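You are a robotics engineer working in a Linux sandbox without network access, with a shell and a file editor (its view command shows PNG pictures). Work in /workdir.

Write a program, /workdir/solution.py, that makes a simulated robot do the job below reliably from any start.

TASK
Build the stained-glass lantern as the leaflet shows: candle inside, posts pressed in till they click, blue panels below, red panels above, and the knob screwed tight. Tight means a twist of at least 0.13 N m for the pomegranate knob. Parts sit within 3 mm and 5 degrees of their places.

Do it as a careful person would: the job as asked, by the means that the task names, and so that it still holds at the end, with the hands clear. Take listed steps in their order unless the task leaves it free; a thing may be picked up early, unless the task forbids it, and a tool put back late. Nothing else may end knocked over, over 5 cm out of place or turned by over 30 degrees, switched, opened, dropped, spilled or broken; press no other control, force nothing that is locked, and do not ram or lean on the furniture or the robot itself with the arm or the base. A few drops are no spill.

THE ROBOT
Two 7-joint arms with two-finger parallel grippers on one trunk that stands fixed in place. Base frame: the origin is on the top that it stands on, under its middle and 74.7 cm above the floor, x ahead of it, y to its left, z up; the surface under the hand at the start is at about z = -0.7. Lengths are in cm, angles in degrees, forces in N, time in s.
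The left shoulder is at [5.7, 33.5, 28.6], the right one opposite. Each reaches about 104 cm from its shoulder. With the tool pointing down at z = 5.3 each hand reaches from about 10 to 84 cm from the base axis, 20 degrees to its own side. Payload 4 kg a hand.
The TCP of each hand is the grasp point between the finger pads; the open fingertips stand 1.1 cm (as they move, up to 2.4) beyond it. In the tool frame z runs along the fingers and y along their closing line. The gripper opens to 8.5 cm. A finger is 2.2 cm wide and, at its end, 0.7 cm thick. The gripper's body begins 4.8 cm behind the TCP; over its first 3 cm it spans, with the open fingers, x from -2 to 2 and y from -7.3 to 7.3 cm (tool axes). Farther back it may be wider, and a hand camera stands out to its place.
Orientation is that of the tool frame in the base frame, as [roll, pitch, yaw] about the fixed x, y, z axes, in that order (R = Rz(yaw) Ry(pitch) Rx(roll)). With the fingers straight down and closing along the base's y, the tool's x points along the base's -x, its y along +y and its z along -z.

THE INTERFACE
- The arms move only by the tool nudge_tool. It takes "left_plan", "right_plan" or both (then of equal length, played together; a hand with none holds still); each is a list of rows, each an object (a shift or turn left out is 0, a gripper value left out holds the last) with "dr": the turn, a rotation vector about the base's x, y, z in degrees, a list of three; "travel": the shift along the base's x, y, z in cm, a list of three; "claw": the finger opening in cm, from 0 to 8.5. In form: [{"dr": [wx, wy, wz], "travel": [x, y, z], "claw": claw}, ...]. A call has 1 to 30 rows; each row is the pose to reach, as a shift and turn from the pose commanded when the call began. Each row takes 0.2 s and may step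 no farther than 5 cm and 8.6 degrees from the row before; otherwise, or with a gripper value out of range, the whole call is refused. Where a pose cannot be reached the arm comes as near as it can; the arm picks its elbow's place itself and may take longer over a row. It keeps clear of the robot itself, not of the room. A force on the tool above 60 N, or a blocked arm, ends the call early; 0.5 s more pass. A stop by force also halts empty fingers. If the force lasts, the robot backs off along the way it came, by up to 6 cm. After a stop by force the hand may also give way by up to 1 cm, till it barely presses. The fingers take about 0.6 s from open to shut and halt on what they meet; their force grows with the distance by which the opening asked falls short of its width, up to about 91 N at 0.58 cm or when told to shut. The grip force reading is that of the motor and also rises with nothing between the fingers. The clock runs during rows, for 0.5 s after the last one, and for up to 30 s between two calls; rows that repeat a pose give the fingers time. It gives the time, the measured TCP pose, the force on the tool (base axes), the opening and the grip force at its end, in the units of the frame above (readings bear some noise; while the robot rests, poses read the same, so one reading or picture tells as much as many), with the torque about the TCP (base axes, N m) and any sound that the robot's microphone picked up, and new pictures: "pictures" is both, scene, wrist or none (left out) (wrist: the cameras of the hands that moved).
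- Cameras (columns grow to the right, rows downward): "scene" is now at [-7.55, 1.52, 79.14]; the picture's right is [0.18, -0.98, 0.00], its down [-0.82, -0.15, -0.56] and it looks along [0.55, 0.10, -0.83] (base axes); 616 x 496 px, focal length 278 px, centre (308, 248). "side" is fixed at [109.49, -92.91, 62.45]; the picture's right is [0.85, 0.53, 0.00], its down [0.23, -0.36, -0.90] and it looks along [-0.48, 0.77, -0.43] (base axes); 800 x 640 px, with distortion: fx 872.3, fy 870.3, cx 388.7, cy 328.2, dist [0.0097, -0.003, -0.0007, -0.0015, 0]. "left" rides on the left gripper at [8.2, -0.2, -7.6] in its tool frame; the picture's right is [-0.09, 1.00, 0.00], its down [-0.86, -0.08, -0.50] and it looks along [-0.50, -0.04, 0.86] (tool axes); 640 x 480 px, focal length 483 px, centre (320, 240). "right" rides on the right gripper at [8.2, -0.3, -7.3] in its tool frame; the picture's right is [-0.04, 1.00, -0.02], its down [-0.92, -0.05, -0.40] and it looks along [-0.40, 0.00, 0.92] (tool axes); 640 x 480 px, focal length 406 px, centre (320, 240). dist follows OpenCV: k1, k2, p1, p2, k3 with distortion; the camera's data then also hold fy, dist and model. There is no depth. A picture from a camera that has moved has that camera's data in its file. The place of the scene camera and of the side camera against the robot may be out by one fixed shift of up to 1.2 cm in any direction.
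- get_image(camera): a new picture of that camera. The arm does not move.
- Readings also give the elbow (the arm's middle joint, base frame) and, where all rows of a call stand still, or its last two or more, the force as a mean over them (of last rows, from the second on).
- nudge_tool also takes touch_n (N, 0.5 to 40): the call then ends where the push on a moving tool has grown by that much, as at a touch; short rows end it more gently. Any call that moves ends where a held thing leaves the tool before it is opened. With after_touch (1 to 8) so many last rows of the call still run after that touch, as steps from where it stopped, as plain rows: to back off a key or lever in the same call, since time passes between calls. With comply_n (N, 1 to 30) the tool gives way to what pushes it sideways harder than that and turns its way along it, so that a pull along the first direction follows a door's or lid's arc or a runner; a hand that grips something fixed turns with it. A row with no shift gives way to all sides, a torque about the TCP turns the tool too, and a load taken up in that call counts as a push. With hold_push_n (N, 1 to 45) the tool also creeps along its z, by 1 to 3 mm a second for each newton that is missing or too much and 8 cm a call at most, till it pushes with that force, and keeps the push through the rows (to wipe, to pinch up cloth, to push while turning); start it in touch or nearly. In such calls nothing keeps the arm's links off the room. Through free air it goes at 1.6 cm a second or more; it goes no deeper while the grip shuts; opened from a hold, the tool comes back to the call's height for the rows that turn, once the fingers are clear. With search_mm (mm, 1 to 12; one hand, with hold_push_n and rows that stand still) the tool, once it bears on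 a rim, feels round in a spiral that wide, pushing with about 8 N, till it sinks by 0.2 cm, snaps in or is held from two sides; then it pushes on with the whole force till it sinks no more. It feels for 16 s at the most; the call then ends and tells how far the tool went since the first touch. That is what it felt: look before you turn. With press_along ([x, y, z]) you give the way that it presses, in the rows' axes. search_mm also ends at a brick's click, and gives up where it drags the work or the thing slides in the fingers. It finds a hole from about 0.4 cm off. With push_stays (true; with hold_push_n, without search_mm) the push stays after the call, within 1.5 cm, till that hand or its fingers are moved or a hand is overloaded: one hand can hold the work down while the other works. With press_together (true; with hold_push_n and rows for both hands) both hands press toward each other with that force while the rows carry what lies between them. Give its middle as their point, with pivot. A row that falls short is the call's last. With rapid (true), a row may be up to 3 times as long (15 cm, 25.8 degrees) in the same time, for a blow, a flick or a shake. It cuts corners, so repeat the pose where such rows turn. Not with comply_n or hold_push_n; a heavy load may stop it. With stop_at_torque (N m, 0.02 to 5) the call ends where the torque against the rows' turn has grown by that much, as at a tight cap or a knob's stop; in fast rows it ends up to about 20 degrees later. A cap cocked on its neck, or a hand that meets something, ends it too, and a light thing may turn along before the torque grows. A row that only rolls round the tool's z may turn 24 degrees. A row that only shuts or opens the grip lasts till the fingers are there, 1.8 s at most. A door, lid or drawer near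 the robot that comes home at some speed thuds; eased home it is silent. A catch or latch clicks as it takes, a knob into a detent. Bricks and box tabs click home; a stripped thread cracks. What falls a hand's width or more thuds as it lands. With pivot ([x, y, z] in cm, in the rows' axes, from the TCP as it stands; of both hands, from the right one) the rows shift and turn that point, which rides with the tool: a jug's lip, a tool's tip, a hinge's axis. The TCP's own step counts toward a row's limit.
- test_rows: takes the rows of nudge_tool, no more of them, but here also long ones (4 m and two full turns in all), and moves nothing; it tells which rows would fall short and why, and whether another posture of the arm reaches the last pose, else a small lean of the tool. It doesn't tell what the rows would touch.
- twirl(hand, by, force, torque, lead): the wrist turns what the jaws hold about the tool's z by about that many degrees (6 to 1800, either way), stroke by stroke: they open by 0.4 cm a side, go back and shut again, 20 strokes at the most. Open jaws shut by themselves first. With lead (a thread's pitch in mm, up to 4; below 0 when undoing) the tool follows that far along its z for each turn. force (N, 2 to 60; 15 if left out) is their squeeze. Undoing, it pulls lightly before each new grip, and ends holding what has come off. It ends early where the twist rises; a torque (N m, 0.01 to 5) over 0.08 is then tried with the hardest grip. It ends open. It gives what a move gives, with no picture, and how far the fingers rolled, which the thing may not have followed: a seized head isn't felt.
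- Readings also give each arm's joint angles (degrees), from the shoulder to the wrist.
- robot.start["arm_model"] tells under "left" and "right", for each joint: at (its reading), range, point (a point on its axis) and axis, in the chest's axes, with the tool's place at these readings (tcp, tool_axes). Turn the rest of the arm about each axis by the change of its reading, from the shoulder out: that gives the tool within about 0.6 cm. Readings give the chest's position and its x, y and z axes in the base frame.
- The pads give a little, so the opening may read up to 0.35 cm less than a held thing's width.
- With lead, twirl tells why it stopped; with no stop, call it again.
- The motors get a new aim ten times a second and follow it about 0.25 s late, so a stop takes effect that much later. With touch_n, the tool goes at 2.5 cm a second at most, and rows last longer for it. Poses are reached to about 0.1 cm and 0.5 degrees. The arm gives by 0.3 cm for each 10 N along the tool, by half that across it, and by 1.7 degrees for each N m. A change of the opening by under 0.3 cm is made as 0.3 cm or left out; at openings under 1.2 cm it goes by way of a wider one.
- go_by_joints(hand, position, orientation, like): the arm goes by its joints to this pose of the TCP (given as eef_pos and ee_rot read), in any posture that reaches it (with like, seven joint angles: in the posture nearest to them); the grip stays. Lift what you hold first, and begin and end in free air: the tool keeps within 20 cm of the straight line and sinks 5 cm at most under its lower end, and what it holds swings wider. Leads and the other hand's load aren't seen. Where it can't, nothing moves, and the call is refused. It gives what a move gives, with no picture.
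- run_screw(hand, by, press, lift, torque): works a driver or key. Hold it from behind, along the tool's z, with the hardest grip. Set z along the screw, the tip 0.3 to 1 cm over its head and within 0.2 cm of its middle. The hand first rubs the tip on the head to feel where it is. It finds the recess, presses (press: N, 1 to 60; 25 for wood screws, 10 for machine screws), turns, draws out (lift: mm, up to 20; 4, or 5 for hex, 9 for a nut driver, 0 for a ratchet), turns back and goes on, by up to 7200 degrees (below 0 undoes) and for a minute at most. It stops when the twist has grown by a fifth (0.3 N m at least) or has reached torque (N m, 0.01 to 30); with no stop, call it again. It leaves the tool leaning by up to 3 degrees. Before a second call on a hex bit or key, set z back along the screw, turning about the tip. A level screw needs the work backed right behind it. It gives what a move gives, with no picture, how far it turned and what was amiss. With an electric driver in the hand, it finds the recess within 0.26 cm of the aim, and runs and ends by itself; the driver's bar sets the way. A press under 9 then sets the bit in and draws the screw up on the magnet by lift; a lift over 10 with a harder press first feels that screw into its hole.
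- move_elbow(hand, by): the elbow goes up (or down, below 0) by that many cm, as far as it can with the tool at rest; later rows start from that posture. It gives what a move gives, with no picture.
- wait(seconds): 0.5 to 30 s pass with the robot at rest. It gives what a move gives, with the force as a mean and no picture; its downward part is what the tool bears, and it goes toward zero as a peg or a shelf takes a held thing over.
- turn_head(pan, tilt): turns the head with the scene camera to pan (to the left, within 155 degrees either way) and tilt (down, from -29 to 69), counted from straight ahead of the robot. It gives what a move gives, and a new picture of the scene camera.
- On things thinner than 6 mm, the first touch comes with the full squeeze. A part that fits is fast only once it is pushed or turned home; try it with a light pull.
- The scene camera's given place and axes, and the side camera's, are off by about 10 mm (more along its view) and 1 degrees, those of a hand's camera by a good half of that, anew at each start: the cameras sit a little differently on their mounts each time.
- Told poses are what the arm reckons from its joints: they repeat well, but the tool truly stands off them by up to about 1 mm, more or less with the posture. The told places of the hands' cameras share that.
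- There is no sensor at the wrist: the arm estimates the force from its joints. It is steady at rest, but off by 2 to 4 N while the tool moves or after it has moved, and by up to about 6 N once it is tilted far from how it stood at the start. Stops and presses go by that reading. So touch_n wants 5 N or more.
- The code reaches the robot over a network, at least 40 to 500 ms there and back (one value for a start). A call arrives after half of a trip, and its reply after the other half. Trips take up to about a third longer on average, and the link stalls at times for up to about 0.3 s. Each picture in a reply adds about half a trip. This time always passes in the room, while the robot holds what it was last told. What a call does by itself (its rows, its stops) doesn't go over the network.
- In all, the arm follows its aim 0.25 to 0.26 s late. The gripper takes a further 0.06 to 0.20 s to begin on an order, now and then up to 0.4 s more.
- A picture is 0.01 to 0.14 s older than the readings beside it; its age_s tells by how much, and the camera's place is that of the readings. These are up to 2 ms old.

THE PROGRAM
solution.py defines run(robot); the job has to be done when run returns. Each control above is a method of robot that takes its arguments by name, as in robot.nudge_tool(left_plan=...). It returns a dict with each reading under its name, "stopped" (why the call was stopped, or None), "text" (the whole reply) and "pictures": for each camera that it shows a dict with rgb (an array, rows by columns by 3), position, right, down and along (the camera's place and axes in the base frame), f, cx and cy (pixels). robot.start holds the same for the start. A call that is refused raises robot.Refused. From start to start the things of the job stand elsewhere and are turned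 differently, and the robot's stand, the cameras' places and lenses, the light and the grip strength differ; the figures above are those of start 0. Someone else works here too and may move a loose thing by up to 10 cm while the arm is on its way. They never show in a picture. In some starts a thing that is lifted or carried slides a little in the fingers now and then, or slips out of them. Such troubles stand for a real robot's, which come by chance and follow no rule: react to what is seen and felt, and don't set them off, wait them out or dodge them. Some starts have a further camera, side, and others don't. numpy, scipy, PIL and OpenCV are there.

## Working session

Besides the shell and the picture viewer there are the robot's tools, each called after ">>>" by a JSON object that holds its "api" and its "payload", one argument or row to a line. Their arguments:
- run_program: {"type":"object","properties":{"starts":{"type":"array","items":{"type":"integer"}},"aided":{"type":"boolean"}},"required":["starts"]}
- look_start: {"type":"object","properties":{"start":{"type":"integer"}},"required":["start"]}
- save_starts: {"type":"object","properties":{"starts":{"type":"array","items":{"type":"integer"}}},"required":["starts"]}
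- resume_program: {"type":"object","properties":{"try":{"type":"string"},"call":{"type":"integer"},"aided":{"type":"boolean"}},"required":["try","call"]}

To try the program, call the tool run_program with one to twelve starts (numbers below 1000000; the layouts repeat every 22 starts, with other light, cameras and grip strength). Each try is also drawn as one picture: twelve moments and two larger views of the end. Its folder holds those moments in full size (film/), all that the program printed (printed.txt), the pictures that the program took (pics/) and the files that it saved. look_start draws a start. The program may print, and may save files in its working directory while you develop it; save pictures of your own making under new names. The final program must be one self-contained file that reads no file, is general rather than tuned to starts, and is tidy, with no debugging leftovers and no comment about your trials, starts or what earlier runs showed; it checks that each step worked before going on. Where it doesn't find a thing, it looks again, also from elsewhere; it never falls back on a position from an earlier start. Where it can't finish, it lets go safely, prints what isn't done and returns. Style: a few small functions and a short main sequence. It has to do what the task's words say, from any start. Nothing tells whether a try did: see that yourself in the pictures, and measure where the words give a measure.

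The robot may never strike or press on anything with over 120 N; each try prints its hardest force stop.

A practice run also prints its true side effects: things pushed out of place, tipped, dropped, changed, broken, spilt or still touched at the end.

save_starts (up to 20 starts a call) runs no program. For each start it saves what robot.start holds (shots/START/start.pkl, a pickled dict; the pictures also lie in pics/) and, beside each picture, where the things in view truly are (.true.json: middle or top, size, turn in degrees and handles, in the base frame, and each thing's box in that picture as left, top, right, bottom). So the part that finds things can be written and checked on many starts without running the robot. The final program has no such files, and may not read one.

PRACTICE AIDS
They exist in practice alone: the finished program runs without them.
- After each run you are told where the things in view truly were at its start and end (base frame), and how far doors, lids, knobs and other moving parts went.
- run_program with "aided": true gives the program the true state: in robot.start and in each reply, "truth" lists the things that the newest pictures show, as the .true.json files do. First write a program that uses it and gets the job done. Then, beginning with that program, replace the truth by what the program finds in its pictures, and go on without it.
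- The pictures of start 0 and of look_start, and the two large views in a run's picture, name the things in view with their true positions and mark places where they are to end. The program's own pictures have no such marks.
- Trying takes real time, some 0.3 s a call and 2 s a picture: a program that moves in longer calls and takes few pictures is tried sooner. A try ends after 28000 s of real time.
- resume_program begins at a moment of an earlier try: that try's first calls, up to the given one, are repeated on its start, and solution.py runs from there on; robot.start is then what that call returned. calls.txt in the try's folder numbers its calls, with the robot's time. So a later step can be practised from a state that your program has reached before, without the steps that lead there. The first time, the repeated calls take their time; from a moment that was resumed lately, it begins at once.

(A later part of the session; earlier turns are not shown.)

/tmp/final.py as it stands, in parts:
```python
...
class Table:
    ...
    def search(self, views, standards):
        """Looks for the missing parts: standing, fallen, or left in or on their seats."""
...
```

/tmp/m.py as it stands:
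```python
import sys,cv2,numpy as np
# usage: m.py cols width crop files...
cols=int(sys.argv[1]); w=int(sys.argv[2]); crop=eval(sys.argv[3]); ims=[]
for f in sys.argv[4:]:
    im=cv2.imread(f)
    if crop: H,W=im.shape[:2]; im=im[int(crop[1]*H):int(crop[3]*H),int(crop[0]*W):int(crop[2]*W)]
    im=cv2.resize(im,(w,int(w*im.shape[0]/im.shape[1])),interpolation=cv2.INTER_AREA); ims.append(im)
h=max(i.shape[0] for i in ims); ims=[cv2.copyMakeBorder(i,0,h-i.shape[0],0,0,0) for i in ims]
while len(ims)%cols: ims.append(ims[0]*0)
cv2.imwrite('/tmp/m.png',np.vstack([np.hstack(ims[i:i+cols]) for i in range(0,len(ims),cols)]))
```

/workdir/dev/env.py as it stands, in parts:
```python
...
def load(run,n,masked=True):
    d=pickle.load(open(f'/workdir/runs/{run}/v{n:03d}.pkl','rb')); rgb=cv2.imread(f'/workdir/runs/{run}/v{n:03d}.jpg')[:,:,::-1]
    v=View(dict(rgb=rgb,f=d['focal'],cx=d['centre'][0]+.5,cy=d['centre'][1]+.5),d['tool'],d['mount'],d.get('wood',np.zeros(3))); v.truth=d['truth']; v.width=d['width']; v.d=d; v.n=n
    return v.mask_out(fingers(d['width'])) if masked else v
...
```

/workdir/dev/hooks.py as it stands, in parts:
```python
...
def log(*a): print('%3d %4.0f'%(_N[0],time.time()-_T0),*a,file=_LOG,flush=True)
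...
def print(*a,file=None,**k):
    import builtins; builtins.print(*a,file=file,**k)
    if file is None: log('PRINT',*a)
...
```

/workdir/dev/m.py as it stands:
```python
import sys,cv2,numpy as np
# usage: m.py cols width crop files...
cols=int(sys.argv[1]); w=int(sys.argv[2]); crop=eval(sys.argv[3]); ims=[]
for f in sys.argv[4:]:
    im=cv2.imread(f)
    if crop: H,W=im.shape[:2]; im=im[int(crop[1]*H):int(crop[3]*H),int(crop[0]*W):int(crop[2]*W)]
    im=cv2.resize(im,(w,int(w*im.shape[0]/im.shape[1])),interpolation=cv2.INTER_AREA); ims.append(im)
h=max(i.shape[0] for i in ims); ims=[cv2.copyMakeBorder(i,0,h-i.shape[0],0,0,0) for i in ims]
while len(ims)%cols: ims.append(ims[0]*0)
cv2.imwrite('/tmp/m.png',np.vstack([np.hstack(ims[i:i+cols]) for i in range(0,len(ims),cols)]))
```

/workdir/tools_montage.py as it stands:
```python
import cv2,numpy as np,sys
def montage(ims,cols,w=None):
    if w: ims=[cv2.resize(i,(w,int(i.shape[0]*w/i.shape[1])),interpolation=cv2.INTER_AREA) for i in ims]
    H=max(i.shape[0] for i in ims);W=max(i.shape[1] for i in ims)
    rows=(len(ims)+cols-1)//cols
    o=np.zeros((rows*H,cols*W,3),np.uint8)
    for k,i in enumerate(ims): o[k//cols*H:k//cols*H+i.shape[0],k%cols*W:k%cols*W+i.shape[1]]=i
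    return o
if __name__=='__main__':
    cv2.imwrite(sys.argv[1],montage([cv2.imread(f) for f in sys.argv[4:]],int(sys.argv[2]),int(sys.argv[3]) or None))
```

View /tmp/m.png

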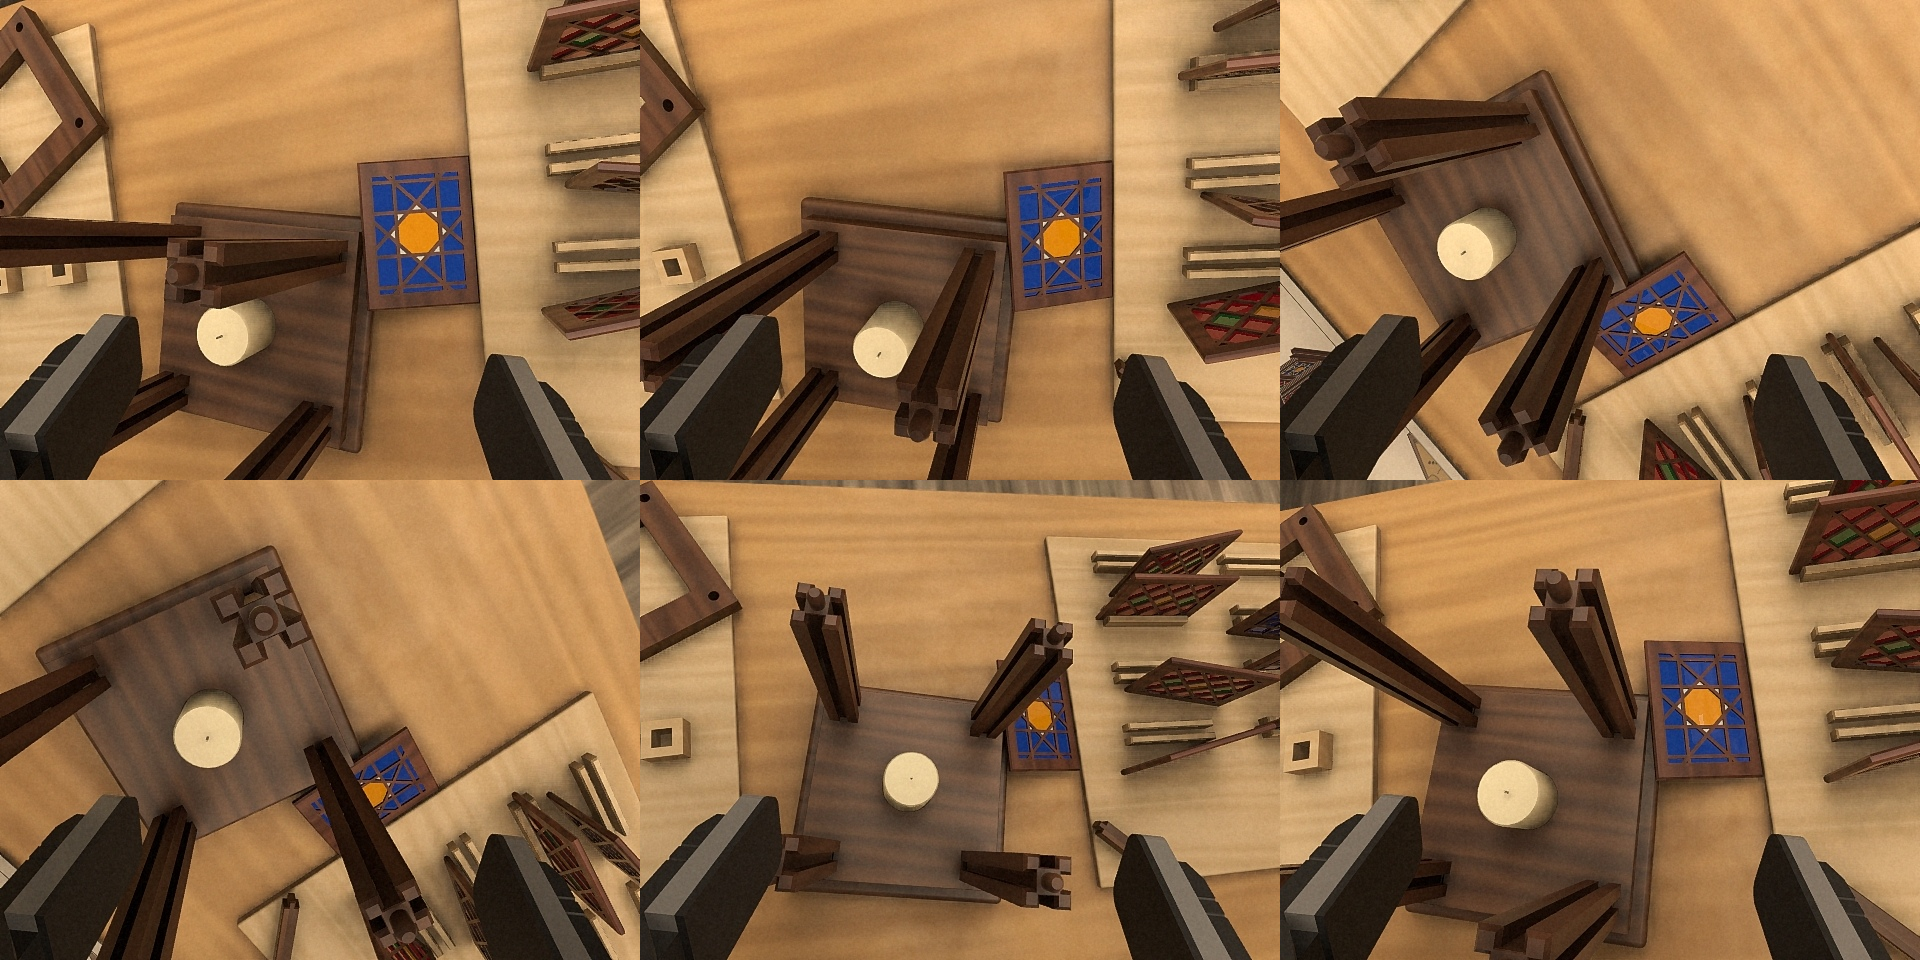

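```bash
cd /workdir; R=runs/030_start124; grep -E "plan |TROUBLE in adv|review|fit |stock|left \[" $R/log.txt | sed -E 's/review \[[0-9, ]+\]/review/' | cut -c1-220 | sed -n 1,75p
```

```text
 72  356 stock 21 5 base [65.24 4.15 -0.77] y13.7 t0.0 size 0.989
 80  400   fit inspect 0.77 d[-0.06 -0.02 -0.11] r[-0.1  0.   0. ] [0.77 0.77 0.77]
 80  401   plan left base RELAY grasp [0.00 4.00 3.78] y-0.0 t0.0 open 6.6 from [65.19 4.13 -0.77] y13.8 t0.0 to [48.00 -2.00 -0.77] y-10.2 t0.0
 86  418    left [ 0.02 -0.03  0.02] of 2.0
 92  429   fit inspect 0.68 d[0.   0.03 0.01] r[ 0.  -0.  -4.5] [0.67 0.67 0.67]
 92  430   plan left candle SEAT grasp [-0.31 0.00 4.91] y180.0 t10.0 open 5.4 from [40.64 25.13 -0.05] y130.7 t0.0 to [48.00 -2.00 0.49] y139.8 t0.0
101  447   fit sight 0.73 d[ 0.01 -0.    0.19] r[ 0. -0. -0.] [0.54 0.39 0.28]
101  447   fit sight 0.58 d[ 0.07 -0.06 -0.  ] r[ 0. -0.  0.] [0.58 0.58 0.58]
103  454    left [-0.01 -0.02 -0.  ] of 2.2
109  463   fit check_seat 0.77 d[-0.01  0.02  0.  ] r[-0.3 -0.3  0. ] 
113  472   fit inspect 0.75 d[-0.02  0.02  0.08] r[-0.1  0.1  0.5] [0.75 0.72 0.72]
113  474   plan left post SEAT grasp [0.00 0.00 15.12] y180.0 t0.0 open 3.9 from [55.73 19.79 -0.05] y116.3 t0.0 to [51.98 -7.73 0.77] y169.8 t0.0
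122  497   fit sight 0.78 d[-0.06  0.    0.18] r[ 0.1  0.  -0. ] [0.78 0.73 0.7 ]
122  497   fit sight 0.71 d[-0.   -0.03 -0.  ] r[-0.  -0.  -0.1] [0.71 0.71 0.71]
124  506    left [0.01 0.03 0.08] of 1.9
132  529   fit check_seat 0.75 d[-0.09  0.05  0.01] r[ 0.  -0.1  0.1] 
136  538   fit inspect 0.73 d[-0.01  0.01  0.09] r[-0.1  0.1  0.8] [0.71 0.57 0.57]
136  539   plan left post SEAT grasp [0.00 0.00 15.12] y180.0 t0.0 open 3.9 from [50.03 31.55 -0.05] y120.3 t0.0 to [53.71 1.81 0.77] y169.7 t0.0
145  564   fit sight 0.78 d[-0.06 -0.    0.17] r[ 0.1  0.1 -0. ] [0.78 0.74 0.67]
145  564   fit sight 0.77 d[ 0.09 -0.08 -0.  ] r[-0.  -0.   0.1] [0.77 0.77 0.38]
147  573    left [ 0.02 -0.03  0.07] of 1.9
155  596   fit check_seat 0.73 d[-0.09 -0.   -0.03] r[ 0.  -0.1 -0.1] 
159  605   fit inspect 0.81 d[-0.03 -0.01  0.07] r[-0.1 -0.   0.3] [0.81 0.79 0.79]
159  607   plan left post SEAT grasp [0.00 0.00 15.12] y180.0 t0.0 open 3.9 from [52.87 25.65 -0.05] y-153.9 t0.0 to [42.47 -6.12 0.77] y169.8 t0.0
168  630   fit sight 0.82 d[-0.04 -0.    0.19] r[ 0.1  0.1 -0. ] [0.82 0.77 0.7 ]
168  630   fit sight 0.64 d[ 0.07  0.05 -0.  ] r[-0.  -0.  -0.6] [0.64 0.64 0.64]
170  639    left [ 0.02 -0.    0.07] of 1.9
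178  660   fit check_seat 0.30 d[-0.07 -0.01  0.55] r[ 0.3 -0.8 -0. ] 
180  663   TROUBLE in advance the post does not sit in its place
221  831   review missing {} base [48.58 -2.33 -0.77] y-10.3 t0.0 [('post', '[42.95 -6.24 0.78] y169.1 t0.1')]
229  866   fit inspect 0.85 d[-0.03  0.03  0.03] r[-0.1 -0.   0.6] [0.85 0.84 0.84]
229  868   plan right post SEAT grasp [0.00 0.00 15.12] y180.0 t0.0 open 3.9 from [42.97 -6.27 0.81] y-100.3 t0.1 to [44.66 3.32 0.77] y-100.3 t0.0
238  894   fit sight 0.79 d[ 0.01 -0.    0.26] r[ 0.  -0.1 -0. ] [0.79 0.79 0.77]
238  894   fit sight 0.14 d[-0.03  0.34 -0.  ] r[-0.   0.  -0.1] [0.14 0.13 0.11]
240  907    left [-0.07 -0.01  0.01] of 2.0
242  910   TROUBLE in advance the lantern is not where it was
284  976   review missing {} base [48.50 -2.20 -0.77] y-10.0 t0.0 []
289  991   fit inspect 0.84 d[0.01 0.05 0.03] r[0.  0.1 0.1] [0.84 0.84 0.84]
289  993   plan right post SEAT grasp [0.00 0.00 15.12] y180.0 t0.0 open 3.9 from [42.93 -6.14 0.82] y-99.9 t0.1 to [44.55 3.44 0.77] y-100.0 t0.0
298 1015   fit sight 0.82 d[-0.03 -0.    0.29] r[-0.   1.3  0. ] [0.79 0.79 0.76]
298 1015   fit sight 0.13 d[-0.07  0.36 -0.  ] r[-0.   0.   0.1] [0.13 0.12 0.1 ]
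300 1028    left [-0.01  0.02  0.02] of 2.0
302 1031   TROUBLE in advance the lantern is not where it was
344 1100   review missing {} base [48.46 -1.91 -0.77] y-9.3 t0.0 []
349 1115   fit inspect 0.84 d[0.02 0.04 0.07] r[0.  0.1 0.2] [0.84 0.83 0.83]
349 1117   plan right post SEAT grasp [0.00 0.00 15.12] y180.0 t0.0 open 3.9 from [42.94 -5.94 0.84] y-99.3 t0.1 to [44.44 3.67 0.77] y-99.3 t0.0
358 1142   fit sight 0.79 d[-0.02 -0.    0.28] r[-0.   1.4  0. ] [0.76 0.76 0.72]
358 1142   fit sight 0.13 d[-0.03  0.3  -0.  ] r[-0.   0.  -0.1] [0.13 0.12 0.11]
360 1156    left [-0.06  0.05 -0.01] of 2.0
362 1159   TROUBLE in advance the lantern is not where it was
404 1231   review missing {} base [48.41 -1.73 -0.77] y-9.2 t0.0 []
412 1252   fit inspect 0.84 d[0.05 0.07 0.05] r[ 0.   0.1 -0. ] [0.84 0.83 0.83]
412 1254   plan right post SEAT grasp [0.00 0.00 15.12] y180.0 t0.0 open 3.9 from [42.92 -5.78 0.84] y-99.2 t0.1 to [44.39 3.85 0.77] y-99.2 t0.0
421 1276   fit sight 0.79 d[-0.02 -0.    0.28] r[ 0.   1.4 -0. ] [0.77 0.77 0.72]
421 1276   fit sight 0.15 d[-0.11  0.48  0.  ] r[-0.   0.  -0.4] [0.14 0.12 0.11]
423 1289    left [-0.12 -0.03  0.03] of 2.0
425 1292   TROUBLE in advance the lantern is not where it was
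467 1355   review missing {} base [48.31 -1.54 -0.77] y-8.1 t0.0 []
472 1370   fit inspect 0.84 d[0.04 0.07 0.03] r[ 0.   0.1 -0.2] [0.84 0.84 0.84]
472 1373   plan right post SEAT grasp [0.00 0.00 15.12] y180.0 t0.0 open 3.9 from [42.90 -5.68 0.82] y-98.2 t0.1 to [44.19 3.96 0.77] y-98.1 t0.0
481 1394   fit sight 0.78 d[ 0.02 -0.    0.27] r[-0.  0.  0.] [0.78 0.75 0.71]
481 1394   fit sight 0.15 d[ 0.03  0.36 -0.  ] r[-0.   0.   0.1] [0.14 0.12 0.12]
483 1405    left [-0.05 -0.02  0.03] of 2.0
485 1408   TROUBLE in advance the lantern is not where it was
527 1468   review missing {} base [48.35 -1.37 -0.77] y-8.0 t0.0 []
532 1482   fit inspect 0.84 d[0.01 0.05 0.06] r[0.  0.1 0.1] [0.84 0.84 0.84]
532 1483   plan right post SEAT grasp [0.00 0.00 15.12] y180.0 t0.0 open 3.9 from [42.93 -5.49 0.83] y-98.0 t0.1 to [44.21 4.13 0.77] y-98.0 t0.0
541 1505   fit sight 0.81 d[ 0.   -0.    0.26] r[ 0.  -0.1 -0. ] [0.81 0.8  0.73]
541 1505   fit sight 0.13 d[-0.14  0.36  0.  ] r[-0.   0.  -1.1] [0.13 0.12 0.12]
543 1517    left [-0.04 -0.04  0.03] of 2.0
545 1520   TROUBLE in advance the lantern is not where it was
587 1582   review missing {} base [48.31 -1.15 -0.77] y-7.6 t0.0 []
595 1599   fit inspect 0.85 d[0.02 0.06 0.04] r[0.  0.1 0.1] [0.85 0.85 0.85]
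595 1600   plan right post SEAT grasp [0.00 0.00 15.12] y180.0 t0.0 open 3.9 from [42.93 -5.32 0.84] y-97.6 t0.1 to [44.13 4.32 0.77] y-97.6 t0.0
604 1621   fit sight 0.81 d[ 0.   -0.    0.26] r[ 0.1 -0.  -0. ] [0.81 0.8  0.76]
```

```bash
cd /workdir; R=runs/030_start124; awk '$1>=145 && $1<=181 || $1>=229 && $1<=243' $R/log.txt | cut -c1-300; python dev/m.py 3 640 None $R/o168_sight.jpg $R/o176*.jpg $R/o178*.jpg $R/o238*.jpg $R/o229*.jpg $R/film/11*
```

```text
145  564   fit sight 0.78 d[-0.06 -0.    0.17] r[ 0.1  0.1 -0. ] [0.78 0.74 0.67]
145  564   fit sight 0.77 d[ 0.09 -0.08 -0.  ] r[-0.  -0.   0.1] [0.77 0.77 0.38]
147  573     l  {'touch_n': 6} [53.89, 1.68, 15.89] F [-2.5, -0.3, 3.3] M -0.11 w 1.89 42.5 stopped in row 15: touch
147  573    left [ 0.02 -0.03  0.07] of 1.9
148  578     l  {'touch_n': 18} [53.97, 1.65, 15.9] F [-3.3, 1.8, 3.0] M 0.03 w 1.89 43.3 stopped in row 10: touch
149  586     l  {'touch_n': 28} [54.32, 1.64, 15.78] F [-4.3, 0.8, 1.8] M -0.03 w 1.89 42.9 heard: snap / stopped in row 16: touch
150  588     l  {} [54.3, 1.65, 15.77] F [-2.6, 1.2, 1.1] M -0.04 w 3.87 0.1 
155  596   fit check_seat 0.73 d[-0.09 -0.   -0.03] r[ 0.  -0.1 -0.1] 
155  596 ADVANCE post [ 32  35  11  70  -6  76 -12] [-38   2  -7  88   0  90  41]
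159  605   fit inspect 0.81 d[-0.03 -0.01  0.07] r[-0.1 -0.   0.3] [0.81 0.79 0.79]
159  607   plan left post SEAT grasp [0.00 0.00 15.12] y180.0 t0.0 open 3.9 from [52.87 25.65 -0.05] y-153.9 t0.0 to [42.47 -6.12 0.77] y169.8 t0.0
161  613     l  {'touch_n': 7} [52.85, 25.64, 15.04] F [-2.7, 0.4, 1.8] M -0.18 w 3.87 0.1 
162  616     l  {} [52.85, 25.63, 15.07] F [-3.4, -1.2, 0.4] M -0.23 w 1.89 42.8 
168  630   fit sight 0.82 d[-0.04 -0.    0.19] r[ 0.1  0.1 -0. ] [0.82 0.77 0.7 ]
168  630   fit sight 0.64 d[ 0.07  0.05 -0.  ] r[-0.  -0.  -0.6] [0.64 0.64 0.64]
170  639     l  {'touch_n': 6} [42.54, -6.03, 15.9] F [-2.8, 0.4, 1.8] M -0.05 w 1.89 42.7 stopped in row 15: touch
170  639    left [ 0.02 -0.    0.07] of 1.9
171  644     l  {'touch_n': 18} [42.58, -6.13, 15.9] F [-3.5, 1.0, 3.5] M -0.08 w 1.89 42.9 stopped in row 9: touch
172  650     l  {'touch_n': 28} [42.9, -6.24, 15.68] F [-3.4, 1.6, -0.3] M -0.11 w 1.89 42.8 heard: snap / stopped in row 16: touch
173  652     l  {} [42.91, -6.26, 15.77] F [-2.7, 0.8, 1.5] M -0.06 w 3.87 0.1 
178  660   TROUBLE in check_seat the post does not sit in its place
178  660   fit check_seat 0.30 d[-0.07 -0.01  0.55] r[ 0.3 -0.8 -0. ] 
179  661     l  {} [43.82, 0.86, 23.78] F [-2.6, -0.2, -0.6] M -0.1 w 3.87 0.1 
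180  663   TROUBLE in carry_out the post does not sit in its place
180  663   TROUBLE in advance the post does not sit in its place
180  663 PRINT Looking again: the post does not sit in its place
229  866   fit inspect 0.85 d[-0.03  0.03  0.03] r[-0.1 -0.   0.6] [0.85 0.84 0.84]
229  868   plan right post SEAT grasp [0.00 0.00 15.12] y180.0 t0.0 open 3.9 from [42.97 -6.27 0.81] y-100.3 t0.1 to [44.66 3.32 0.77] y-100.3 t0.0
231  874     r  {'touch_n': 7} [42.96, -6.3, 15.87] F [0.6, 1.5, 1.1] M 0.08 w 3.87 0.1 
232  876     r  {} [42.97, -6.29, 15.9] F [0.8, 1.4, 1.4] M 0.07 w 1.89 42.5 
238  894   TROUBLE in sight the lantern is not where it was
238  894   fit sight 0.79 d[ 0.01 -0.    0.26] r[ 0.  -0.1 -0. ] [0.79 0.79 0.77]
238  894   fit sight 0.14 d[-0.03  0.34 -0.  ] r[-0.   0.  -0.1] [0.14 0.13 0.11]
240  907     r  {'touch_n': 6} [42.89, -6.31, 15.92] F [1.6, 0.5, -4.7] M 0.09 w 1.89 42.8 stopped in row 16: touch
240  907    left [-0.07 -0.01  0.01] of 2.0
241  909     r  {} [42.99, -6.29, 15.93] F [0.2, -0.1, -0.1] M 0.08 w 3.87 0.0 
242  910   TROUBLE in carry_out the lantern is not where it was
242  910   TROUBLE in advance the lantern is not where it was
242  910 PRINT Looking again: the lantern is not where it was
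```

View /tmp/m.png

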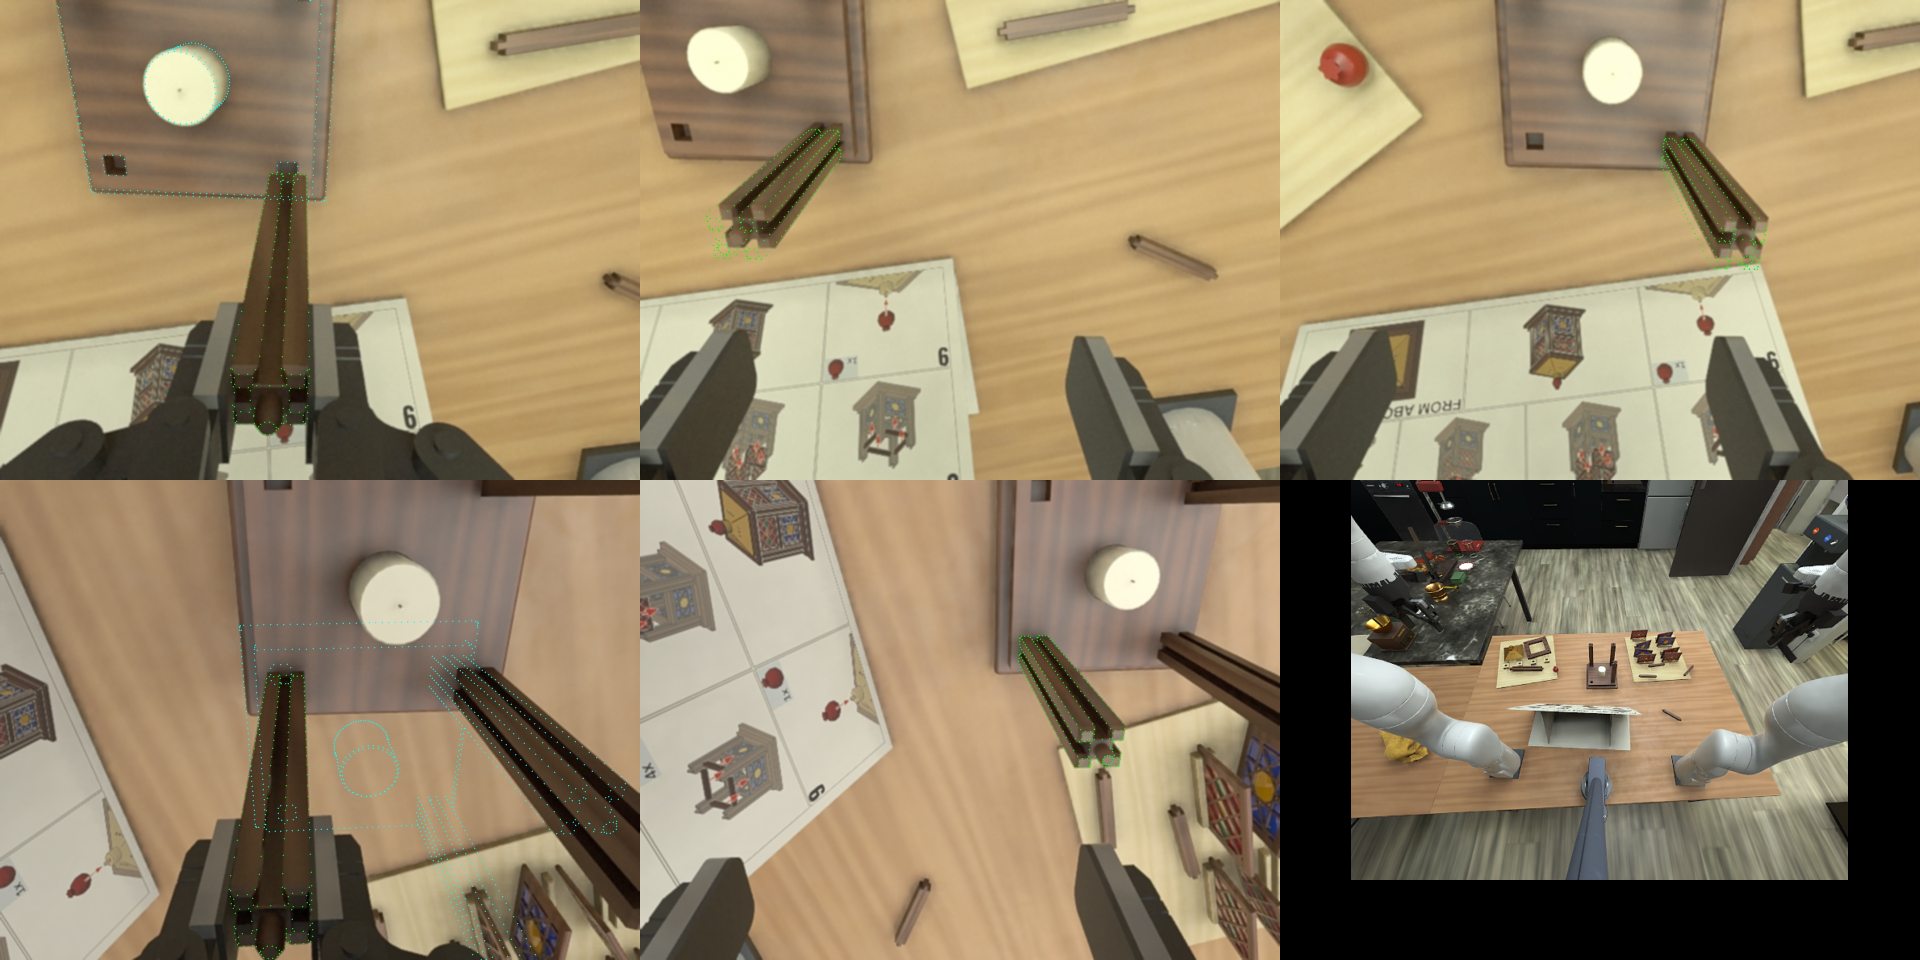

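```bash
cd /workdir; cat > tmp/drift.py <<'E'
import re,glob,numpy as np
out=[]
for f in sorted(glob.glob('runs/0[12][0-9]_*/log.txt')+glob.glob('runs/03*/log.txt')):
    kind=None;p0=None;p1=None;row=[]
    for l in open(f):
        m=re.search(r'plan \w+ ([a-z ]+?) (SEAT|RELAY)',l)
        if m: kind=m[1];p0=None
        m=re.search(r"\{'touch_n': (\d+)\} \[([^\]]+)\]",l)
        if m:
            p=np.array(eval(m[2]))
            if m[1]=='6': p0=p
            p1=p
        if 'fit check_seat' in l and p0 is not None:
            d=np.linalg.norm((p1-p0)[:2]); sc=float(l.split('check_seat')[1].split()[0])
            if d>0.15: row.append('%s %.2f/%.2f'%(kind,d,sc))
            p0=None
    if row: print(f[5:-8],row)
E
python tmp/drift.py; cat dev/mock.py; echo ------; cat dev/mock2.py; ls dev shots | tr '\n' ' '
```

```text
013_start35 ['post 0.24/0.81']
023_start50 ['candle 1.97/0.08']
024_start47 ['post 0.19/0.80']
024_start63 ['candle 0.22/0.66']
025_start48 ['post 0.20/0.74', 'post 0.16/0.75']
025_start51 ['candle 0.15/0.74', 'post 0.15/0.74']
026_start83 ['post 0.20/0.80']
030_start118 ['post 0.16/0.78']
030_start124 ['post 0.41/0.75', 'post 0.43/0.73', 'post 0.42/0.30']
exec(open('dev/plan0.py').read().split('def simulate')[0])
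OUT=[]; CUR=[None]*3
def follow(a,poses,claw=None,**o):
    for A,B in zip([a.pose]+poses,poses): assert near(A,B,5,8.6),'step'
    if not o and not all(a.reaches(T,-.6) for T in poses): OUT.append('!UNREACH'+show(poses[-1]))
    key=tuple((id(x),x.pose.tobytes()) for x in CUR[0].loose+CUR[0].built)
    if CUR[1]!=key: CUR[1:]=key,CUR[0].heights()
    H=CUR[2]; w=round(a.width if not claw else claw,1); gaps=[H.gap(H.close,apply(T,hand_points(w))) for T in poses]
    if len(poses)>2 and not o and min(gaps)<min(-.05,gaps[0]-.05): OUT.append('!HIT%.1f'%min(gaps)+show(poses[np.argmin(gaps)])+str([f.name for f in __import__('traceback').extract_stack()][4:])+' %d/%d '%(np.argmin(gaps),len(gaps))+show(a.pose)+show(poses[-1]))
    a.pose=poses[-1]; a.heard='snap'
    a.reply={**a.reply,a.name+'_gripper_force':50}
    if claw is not None: a.width=claw or a.want
    return True
fit=lambda shape,T,*a:(T,1)
Arm.unwind=lambda a:(OUT.append('U'),setattr(a,'pose',a.home),setattr(a,'joints',[0]*7))
Arm.follow=follow; Arm.look=lambda a:None
def lower(a,T,h): a.pose=T; return 0
Arm.lower=lower
def refit(t,p,views,*a,**k):
    if len(views)<2 and a: OUT.append('!VIEWS%d'%len(views))
    return p,1
Table.refit=refit
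def sight(b,arm,T):
    for aside in ((0.7, 0.8, 1.5), (0, 0, 0)): arm.move(pose(aside) @ T)
Builder.sight=sight; Builder.screw_knob=lambda *a:None
Builder.check_seat=lambda b,part,hold,short:(len(b.close_views(hold))<2 and OUT.append('!CHECK'),b.table.build_in(part,hold.pose))
_g=Builder.grasp
def g(b,h,p): h.arm.want=h.grasp.width; _g(b,h,p)
Builder.grasp=g
_c=Builder.carry_out
def c(b,part,p):
    lean=np.degrees(np.arccos(-p.start.grasp.pose[2,2]))
    OUT.append(p.start.arm.name[0]+('H%s>%s'%(p.start.grasp.pose[:3,3].round(1),p.goal.grasp.pose[:3,3].round(1)) if p.meeting else '')+('%.0f'%lean if lean>1 else '') if p.seated else '%s(%s %s %s->%s)'%('HAND' if p.meeting else 'SLIDE' if p.sliding else 'relay',p.start.arm.name[0],part.kind.name,part.pose[:2,3].round(),p.goal.pose[:2,3].round())); _c(b,part,p)
Builder.carry_out=c
def simulate(b):
    t=CUR[0]=b.table; OUT.clear()
    for a in b.arms: a.pose=a.home
    for i in range(30):
        todo=[k for k in map(t.kinds.get,STEPS) if t.free_seats(k)]
        if not todo: break
        try: b.advance(todo[0])
        except Trouble as e: OUT.append('FAIL %s %s'%(todo[0].name,e)); break
        except RuntimeError: break
    return ' '.join(OUT)
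if __name__=='__main__':
    for n in sys.argv[1:]:
        b,t=setup(int(n)); t0=time.time(); print(n,simulate(b),'%.0fs'%(time.time()-t0))
------
# lying parts: mock2.py kind starts...
import sys; A=sys.argv[1:]; sys.argv=['x']
exec(open('dev/mock.py').read())
rng=np.random.default_rng(0); name=A[0]
for n in A[1:]:
  for trial in range(4):
    b,t=setup(int(n)); CUR[0]=t; OUT.clear()
    for a in b.arms: a.pose=a.home
    while t.to_do()[0].name=='base': b.advance(t.to_do()[0])
    k=t.kinds[name]
    while t.to_do()[0] is not k:
        q=t.to_do()[0]; t.build_in(next(p for p in t.loose if p.kind is q),t.free_seats(q)[0])
    parts=[p for p in t.loose if p.kind is k]; part=parts[trial%len(parts)]
    for p in parts:
        if p is not part: t.build_in(p,max(t.free_seats(k),key=lambda T:norm(T[:3,3]-b.arms[0].shoulder)))
    H=t.heights(part)
    while 1:
        yaw=rng.uniform(0,360); T=yawed(yaw,(*(part.pose[:2,3]+rng.normal(0,2,2)),0))@t.resting(k,FALLEN); P=apply(T,k.shape.skin); g=H.close[H.cells(P)]
        if g.max()<t.level+1: part.pose=raised(T,g.max()-t.level); break
    OUT.clear(); t0=time.time(); s=show(part.pose)
    for i in range(5):
        if not t.free_seats(k): break
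        try: b.advance(k)
        except Trouble as e: OUT.append('FAIL %s'%e); break
    print(n,s,'top dir %.0f'%heading(T[:3,2]),'|',' '.join(OUT)[:200],'%.0fs'%(time.time()-t0),flush=True)
dev: cal0.py cal1.py cal2.py cal3.py cal4.py cal5.py cal6.py cases.py col.py collect.py det0.py det1.py det2.py det3.py det4.py det5.py det6.py det7.py ed.py env.py ex1.py ex2.py ex3.py ex4.py fing0.py geo0.py geo1.py hooks.py layouts.py lib0.py m.py m_knob.py m_panel.py m_post.py m_rail.py mock.py mock2.py modelfit.py models_old.py plan0.py plan1.py rev.py rev2.py s.sh stats.py t1.py unused.py vis0.py  shots: 0 1 10 11 12 13 14 15 16 17 18 19 2 20 21 22 23 3 4 5 6 7 8 9 
```

```bash
cd /workdir; cat dev/plan0.py; echo -----; cat dev/layouts.py | head -50; ls shots/1 shots/1/pics; python -c "
import json;d=json.load(open('shots/1/pics/000_scene.true.json'))
print(type(d)); 
for x in (d if isinstance(d,list) else d['things']): print(x)" | cut -c1-260; df -h /workdir | tail -1
```

```text
exec(open('dev/env.py').read())
def setup(n):
    class Rb: start=pickle.load(open(f'runs/009_start{n}/data.pkl','rb'))['start']
    b=Builder.__new__(Builder); b.arms=[Arm(Rb,'left'),Arm(Rb,'right')]; B,s,loose,fix=pickle.load(open(f'tmp/stock{n}.pkl','rb')); t=b.table=Table(B,s,b.arms)
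    t.loose+=[Thing(t.kinds[k],t.settled(t.kinds[k],T)) for k,T in loose if k!='base']; t.fixtures+=[Thing(t.kinds[k],T) for k,T in fix]; return b,t
def simulate(b):
    t=b.table; out=[]
    for kind in map(t.kinds.get,STEPS):
        for i in range(10):
            parts=[p for p in t.loose if p.kind is kind]
            if not parts or not t.free_seats(kind): break
            if kind.name=='base' and remoteness(b.arms,parts[0].pose)<REACH: t.build_on(parts[0]); continue
            t0=time.time()
            try: part,p=b.next_move(parts)
            except Trouble:
                out.append('FAIL(%s %s %.0fs)'%(kind.name,show(parts[0].pose),time.time()-t0)); t.loose.remove(parts[0]); t.built.append(Thing(kind,inv(t.base)@t.free_seats(kind)[0])); continue
            t.loose.remove(part); g=p.start.grasp; lean=np.degrees(np.arccos(-g.pose[2,2]))
            if p.seated: t.built.append(Thing(kind,inv(t.base)@p.goal.pose)); out.append(p.start.arm.name[0]+('%.0f'%lean if lean>1 else ''))
            else: t.loose.insert(0,Thing(part.kind,p.goal.pose)); out.append('%s(%s %s %s->%s %.0fs)'%('HAND' if p.meeting else 'relay',p.start.arm.name[0],part.kind.name,part.pose[:2,3].round(),p.goal.pose[:2,3].round(),time.time()-t0))
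    return ' '.join(out)
if __name__=='__main__':
    for n in sys.argv[1:]:
        b,t=setup(int(n)); t0=time.time(); print(n,simulate(b),'%.0fs'%(time.time()-t0))
-----
import pickle,json,cv2,sys,numpy as np
sys.path.insert(0,'.')
from tools_montage import *
ims=[]
for n in range(22):
    s=pickle.load(open(f'shots/{n}/start.pkl','rb'))
    t=json.load(open(f'shots/{n}/pics/000_scene.true.json'))['things']
    b=[x for x in t if 'base' in x['name']][0]
    c=np.array(b['centre'][:2])
    P=[x for x in t if 'panel' in x['name']]
    gaps=[]
    for a in P:
        u=np.array([np.cos(np.radians(a['yaw'])),np.sin(np.radians(a['yaw']))]);nn=np.array([-u[1],u[0]])
        g=9
        for o in P:
            if o is a: continue
            v=np.array([np.cos(np.radians(o['yaw'])),np.sin(np.radians(o['yaw']))])
            pts=np.array(o['centre'][:2])+np.linspace(-4.4,4.4,45)[:,None]*v-a['centre'][:2]
            m=abs(pts@u)<1.4
            if m.any(): g=min(g,abs(pts[m]@nn).min())
        gaps.append(g)
    RL=[x for x in t if 'rail' in x['name']]
    print(n,'base',c,'dL %.0f dR %.0f'%(np.hypot(*(c-[5.7,33.5])),np.hypot(*(c-[5.7,-33.5]))),'mingap %.1f'%min(gaps),'pantilt',max(x['tilt'] for x in P),len(P),'pan far %.0f'%max(np.hypot(x['centre'][0]-5.7,x['centre'][1]+33.5) for x in P),'rails',[(x['tilt'],round(np.hypot(x['centre'][0]-5.7,x['centre'][1]+33.5))) for x in RL],[k for k,v in s['pictures'].items() if 'dist' in v], [x['foot_top_z'][0] for x in P if x['foot_top_z'][0]!=P[0]['foot_top_z'][0]])
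    p=s['pictures']['scene']
    X,Y=np.meshgrid(np.arange(85,5,-.3),np.arange(70,-80,-.3),indexing='ij')
    W=np.stack([X,Y,0*X],-1)-p['position']
    z=W@p['along'];u=W@p['right']/z*p['f']+p['cx'];v=W@p['down']/z*p['f']+p['cy']
    im=cv2.remap(p['rgb'][:,:,::-1].copy(),u.astype('f4'),v.astype('f4'),cv2.INTER_LINEAR)
    for y in (33.5,-33.5): cv2.circle(im,(int((70-y)/.3),int((85-5.7)/.3)),int(60/.3),(0,255,0),1)
    cv2.putText(im,str(n),(10,30),0,1,(0,255,255),2);ims.append(im)
cv2.imwrite('tmp/a.png',montage(ims,4))
shots/1:
pics
start.pkl

shots/1/pics:
000_left.json
000_left.png
000_left.true.json
000_right.json
000_right.png
000_right.true.json
000_scene.json
000_scene.png
000_scene.true.json
000_side.json
000_side.png
000_side.true.json
<class 'dict'>
{'name': 'lantern base', 'centre': [49.7, -15.7, 0.9], 'size': [15.2, 15.2, 2.9], 'yaw': -64.0, 'tilt': 0, 'foot_top_z': [-0.5, 2.4], 'box': [252, 198, 306, 243]}
{'name': 'lantern candle', 'centre': [46.0, 4.5, 2.8], 'size': [3.5, 3.5, 5.1], 'yaw': 28.0, 'tilt': 0, 'foot_top_z': [0.3, 5.3], 'box': [222, 234, 235, 249]}
{'name': 'blue lattice panel', 'centre': [61.5, -49.8, 3.7], 'size': [9.0, 0.5, 6.8], 'yaw': -98.0, 'tilt': 0, 'foot_top_z': [0.3, 7.1], 'box': [334, 160, 356, 177]}
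{'name': 'red lattice panel', 'centre': [59.4, -36.3, 3.7], 'size': [9.0, 0.5, 6.8], 'yaw': 87.0, 'tilt': 0, 'foot_top_z': [0.3, 7.1], 'box': [307, 172, 328, 190]}
{'name': 'cross rail', 'centre': [34.4, -58.5, 0.1], 'size': [9.0, 1.2, 1.2], 'yaw': 97.0, 'tilt': 90, 'foot_top_z': [-0.5, 0.6], 'box': [386, 213, 395, 219]}
{'name': 'blue lattice panel', 'centre': [51.5, -49.0, 3.7], 'size': [9.0, 0.5, 6.8], 'yaw': 97.0, 'tilt': 0, 'foot_top_z': [0.3, 7.1], 'box': [344, 174, 365, 195]}
{'name': 'red lattice panel', 'centre': [58.8, -49.5, 3.7], 'size': [9.0, 0.5, 6.8], 'yaw': 87.0, 'tilt': 0, 'foot_top_z': [0.3, 7.1], 'box': [336, 163, 358, 182]}
{'name': 'cross rail', 'centre': [51.8, -25.9, 0.1], 'size': [9.0, 1.2, 1.2], 'yaw': -175.0, 'tilt': 90, 'foot_top_z': [-0.5, 0.6], 'box': [295, 200, 308, 217]}
{'name': 'blue lattice panel', 'centre': [53.9, -36.0, 3.7], 'size': [9.0, 0.5, 6.8], 'yaw': -93.0, 'tilt': 0, 'foot_top_z': [0.3, 7.1], 'box': [312, 181, 334, 199]}
{'name': 'red lattice panel', 'centre': [62.2, -37.4, 3.7], 'size': [9.0, 0.5, 6.8], 'yaw': -101.0, 'tilt': 0, 'foot_top_z': [0.3, 7.1], 'box': [306, 168, 328, 177]}
{'name': 'cross rail', 'centre': [40.6, -53.6, 0.8], 'size': [9.0, 1.2, 1.2], 'yaw': -30.0, 'tilt': 0, 'foot_top_z': [0.3, 1.4], 'box': [375, 195, 379, 214]}
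{'name': 'blue lattice panel', 'centre': [47.9, -49.0, 3.7], 'size': [9.0, 0.5, 6.8], 'yaw': 87.0, 'tilt': 0, 'foot_top_z': [0.3, 7.1], 'box': [347, 181, 370, 200]}
{'name': 'red lattice panel', 'centre': [48.5, -35.8, 3.7], 'size': [9.0, 0.5, 6.8], 'yaw': 87.0, 'tilt': 0, 'foot_top_z': [0.3, 7.1], 'box': [317, 191, 339, 209]}
{'name': 'cross rail', 'centre': [43.9, -34.7, 0.8], 'size': [9.0, 1.2, 1.2], 'yaw': -130.0, 'tilt': 0, 'foot_top_z': [0.3, 1.4], 'box': [319, 210, 342, 218]}
{'name': 'top frame', 'centre': [63.1, 8.0, 0.9], 'size': [12.7, 12.7, 1.3], 'yaw': -96.0, 'tilt': 0, 'foot_top_z': [0.3, 1.5], 'box': [192, 197, 229, 231]}
{'name': 'lantern roof', 'centre': [66.2, 19.9, 3.4], 'size': [9.9, 9.9, 6.3], 'yaw': 93.0, 'tilt': 0, 'foot_top_z': [0.3, 6.6], 'box': [162, 204, 194, 232]}
/dev/vda        252G  8.3G   73G  11% /
```

>>> {"api": "save_starts", "payload": {
  "starts": [2200,2201,2202,2203,2204,2205,2206,2207,2208,2209,2210,2211,2212,2213,2214,2215,2216,2217,2218,2219]
}}

```text
shots/2200: start.pkl, pics/000_scene.true.json, pics/000_right.true.json, pics/000_left.true.json, pics/000_side.true.json
shots/2201: start.pkl, pics/000_scene.true.json, pics/000_right.true.json, pics/000_left.true.json, pics/000_side.true.json
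shots/2202: start.pkl, pics/000_scene.true.json, pics/000_right.true.json, pics/000_left.true.json, pics/000_side.true.json
shots/2203: start.pkl, pics/000_scene.true.json, pics/000_right.true.json, pics/000_left.true.json, pics/000_side.true.json
shots/2204: start.pkl, pics/000_scene.true.json, pics/000_right.true.json, pics/000_left.true.json, pics/000_side.true.json
shots/2205: start.pkl, pics/000_scene.true.json, pics/000_right.true.json, pics/000_left.true.json, pics/000_side.true.json
shots/2206: start.pkl, pics/000_scene.true.json, pics/000_right.true.json, pics/000_left.true.json, pics/000_side.true.json
shots/2207: start.pkl, pics/000_scene.true.json, pics/000_right.true.json, pics/000_left.true.json, pics/000_side.true.json
shots/2208: start.pkl, pics/000_scene.true.json, pics/000_right.true.json, pics/000_left.true.json, pics/000_side.true.json
shots/2209: start.pkl, pics/000_scene.true.json, pics/000_right.true.json, pics/000_left.true.json, pics/000_side.true.json
shots/2210: start.pkl, pics/000_scene.true.json, pics/000_right.true.json, pics/000_left.true.json, pics/000_side.true.json
shots/2211: start.pkl, pics/000_scene.true.json, pics/000_right.true.json, pics/000_left.true.json, pics/000_side.true.json
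shots/2212: start.pkl, pics/000_scene.true.json, pics/000_right.true.json, pics/000_left.true.json, pics/000_side.true.json
shots/2213: start.pkl, pics/000_scene.true.json, pics/000_right.true.json, pics/000_left.true.json, pics/000_side.true.json
shots/2214: start.pkl, pics/000_scene.true.json, pics/000_right.true.json, pics/000_left.true.json, pics/000_side.true.json
shots/2215: start.pkl, pics/000_scene.true.json, pics/000_right.true.json, pics/000_left.true.json, pics/000_side.true.json
shots/2216: start.pkl, pics/000_scene.true.json, pics/000_right.true.json, pics/000_left.true.json, pics/000_side.true.json
shots/2217: start.pkl, pics/000_scene.true.json, pics/000_right.true.json, pics/000_left.true.json, pics/000_side.true.json
shots/2218: start.pkl, pics/000_scene.true.json, pics/000_right.true.json, pics/000_left.true.json, pics/000_side.true.json
shots/2219: start.pkl, pics/000_scene.true.json, pics/000_right.true.json, pics/000_left.true.json, pics/000_side.true.json
```

```bash
cd /workdir; python - <<'E'
import json,glob
for n in (1,2201):
    seen={}
    for f in glob.glob(f'shots/{n}/pics/*.true.json'):
        for x in json.load(open(f))['things']: seen[(x['name'],tuple(x['centre']))]=x
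    print(n,len(seen))
    for k,x in sorted(seen.items()): print('  ',x['name'],x['centre'],x['yaw'],x['tilt'], x['size'] if 'panel' not in x['name'] else '')
E
```

```text
1 16
   blue lattice panel [47.9, -49.0, 3.7] 87.0 0 
   blue lattice panel [51.5, -49.0, 3.7] 97.0 0 
   blue lattice panel [53.9, -36.0, 3.7] -93.0 0 
   blue lattice panel [61.5, -49.8, 3.7] -98.0 0 
   cross rail [34.4, -58.5, 0.1] 97.0 90 [9.0, 1.2, 1.2]
   cross rail [40.6, -53.6, 0.8] -30.0 0 [9.0, 1.2, 1.2]
   cross rail [43.9, -34.7, 0.8] -130.0 0 [9.0, 1.2, 1.2]
   cross rail [51.8, -25.9, 0.1] -175.0 90 [9.0, 1.2, 1.2]
   lantern base [49.7, -15.7, 0.9] -64.0 0 [15.2, 15.2, 2.9]
   lantern candle [46.0, 4.5, 2.8] 28.0 0 [3.5, 3.5, 5.1]
   lantern roof [66.2, 19.9, 3.4] 93.0 0 [9.9, 9.9, 6.3]
   red lattice panel [48.5, -35.8, 3.7] 87.0 0 
   red lattice panel [58.8, -49.5, 3.7] 87.0 0 
   red lattice panel [59.4, -36.3, 3.7] 87.0 0 
   red lattice panel [62.2, -37.4, 3.7] -101.0 0 
   top frame [63.1, 8.0, 0.9] -96.0 0 [12.7, 12.7, 1.3]
2201 16
   blue lattice panel [47.9, -49.0, 3.7] 87.0 0 
   blue lattice panel [51.5, -49.0, 3.7] 97.0 0 
   blue lattice panel [53.9, -36.0, 3.7] -93.0 0 
   blue lattice panel [61.6, -49.8, 3.7] -98.0 0 
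   cross rail [34.4, -58.6, 0.1] 93.0 90 [9.0, 1.2, 1.2]
   cross rail [36.2, -35.0, 0.1] 89.0 0 [9.0, 1.2, 1.2]
   cross rail [40.7, -53.6, 0.8] -30.0 0 [9.0, 1.2, 1.2]
   cross rail [43.9, -34.7, 0.8] -130.0 0 [9.0, 1.2, 1.2]
   lantern base [49.7, -15.7, 0.9] -64.0 0 [15.2, 15.2, 2.9]
   lantern candle [46.0, 4.5, 2.8] 28.0 0 [3.5, 3.5, 5.1]
   lantern roof [66.2, 19.9, 3.4] 93.0 0 [9.9, 9.9, 6.3]
   red lattice panel [48.5, -35.8, 3.7] 87.0 0 
   red lattice panel [58.8, -49.5, 3.7] 87.0 0 
   red lattice panel [59.4, -36.2, 3.7] 87.0 0 
   red lattice panel [62.2, -37.4, 3.7] -101.0 0 
   top frame [63.1, 8.0, 0.9] -96.0 0 [12.7, 12.7, 1.3]
```

```bash
cd /workdir; cat > tmp/var.py <<'E'
import json,glob,os,numpy as np
def tr(n):
    seen={}
    for f in glob.glob(f'shots/{n}/pics/*.true.json'):
        for x in json.load(open(f))['things']: seen[(x['name'],tuple(x['centre']))]=x
    return list(seen.values())
S=sorted(int(x) for x in os.listdir('shots'))
for L in range(22):
    a=tr(L)
    for n in S:
        if n%22==L and n!=L:
            b=tr(n); d=[]
            for x in b:
                c=[y for y in a if y['name'].split()[-1]==x['name'].split()[-1]]
                m=min([np.linalg.norm(np.array(x['centre'])-y['centre']) for y in c],default=99)
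                if m>1: d.append('%s%s y%d t%d (%.0f)'%(x['name'].split()[-1],x['centre'],x['yaw'],x['tilt'],m))
            print(L,n,len(a),len(b),d)
E
python tmp/var.py
```

```text
0 22 16 16 []
0 2200 16 16 ['roof[62.5, 51.3, 2.9] y149 t7 (1)']
1 23 16 16 ['panel[49.8, -36.2, 3.7] y85 t0 (1)', 'rail[37.8, -34.5, 0.8] y90 t90 (6)', 'panel[56.9, -48.7, 3.7] y87 t0 (2)', 'panel[46.0, -48.8, 3.7] y-89 t0 (2)']
1 2201 16 16 ['rail[36.2, -35.0, 0.1] y89 t0 (8)']
2 2202 16 16 []
3 2203 16 16 []
4 2204 16 16 []
5 2205 16 16 []
6 2206 16 16 []
7 2207 16 16 []
8 2208 16 16 []
9 2209 16 16 []
10 2210 16 16 []
11 2211 16 16 []
12 2212 16 16 []
13 2213 16 16 []
14 2214 16 16 []
15 2215 16 16 []
16 2216 16 16 []
17 2217 16 16 []
18 2218 16 16 ['rail[39.3, -39.6, 0.0] y-96 t90 (1)']
19 2219 16 16 []
```

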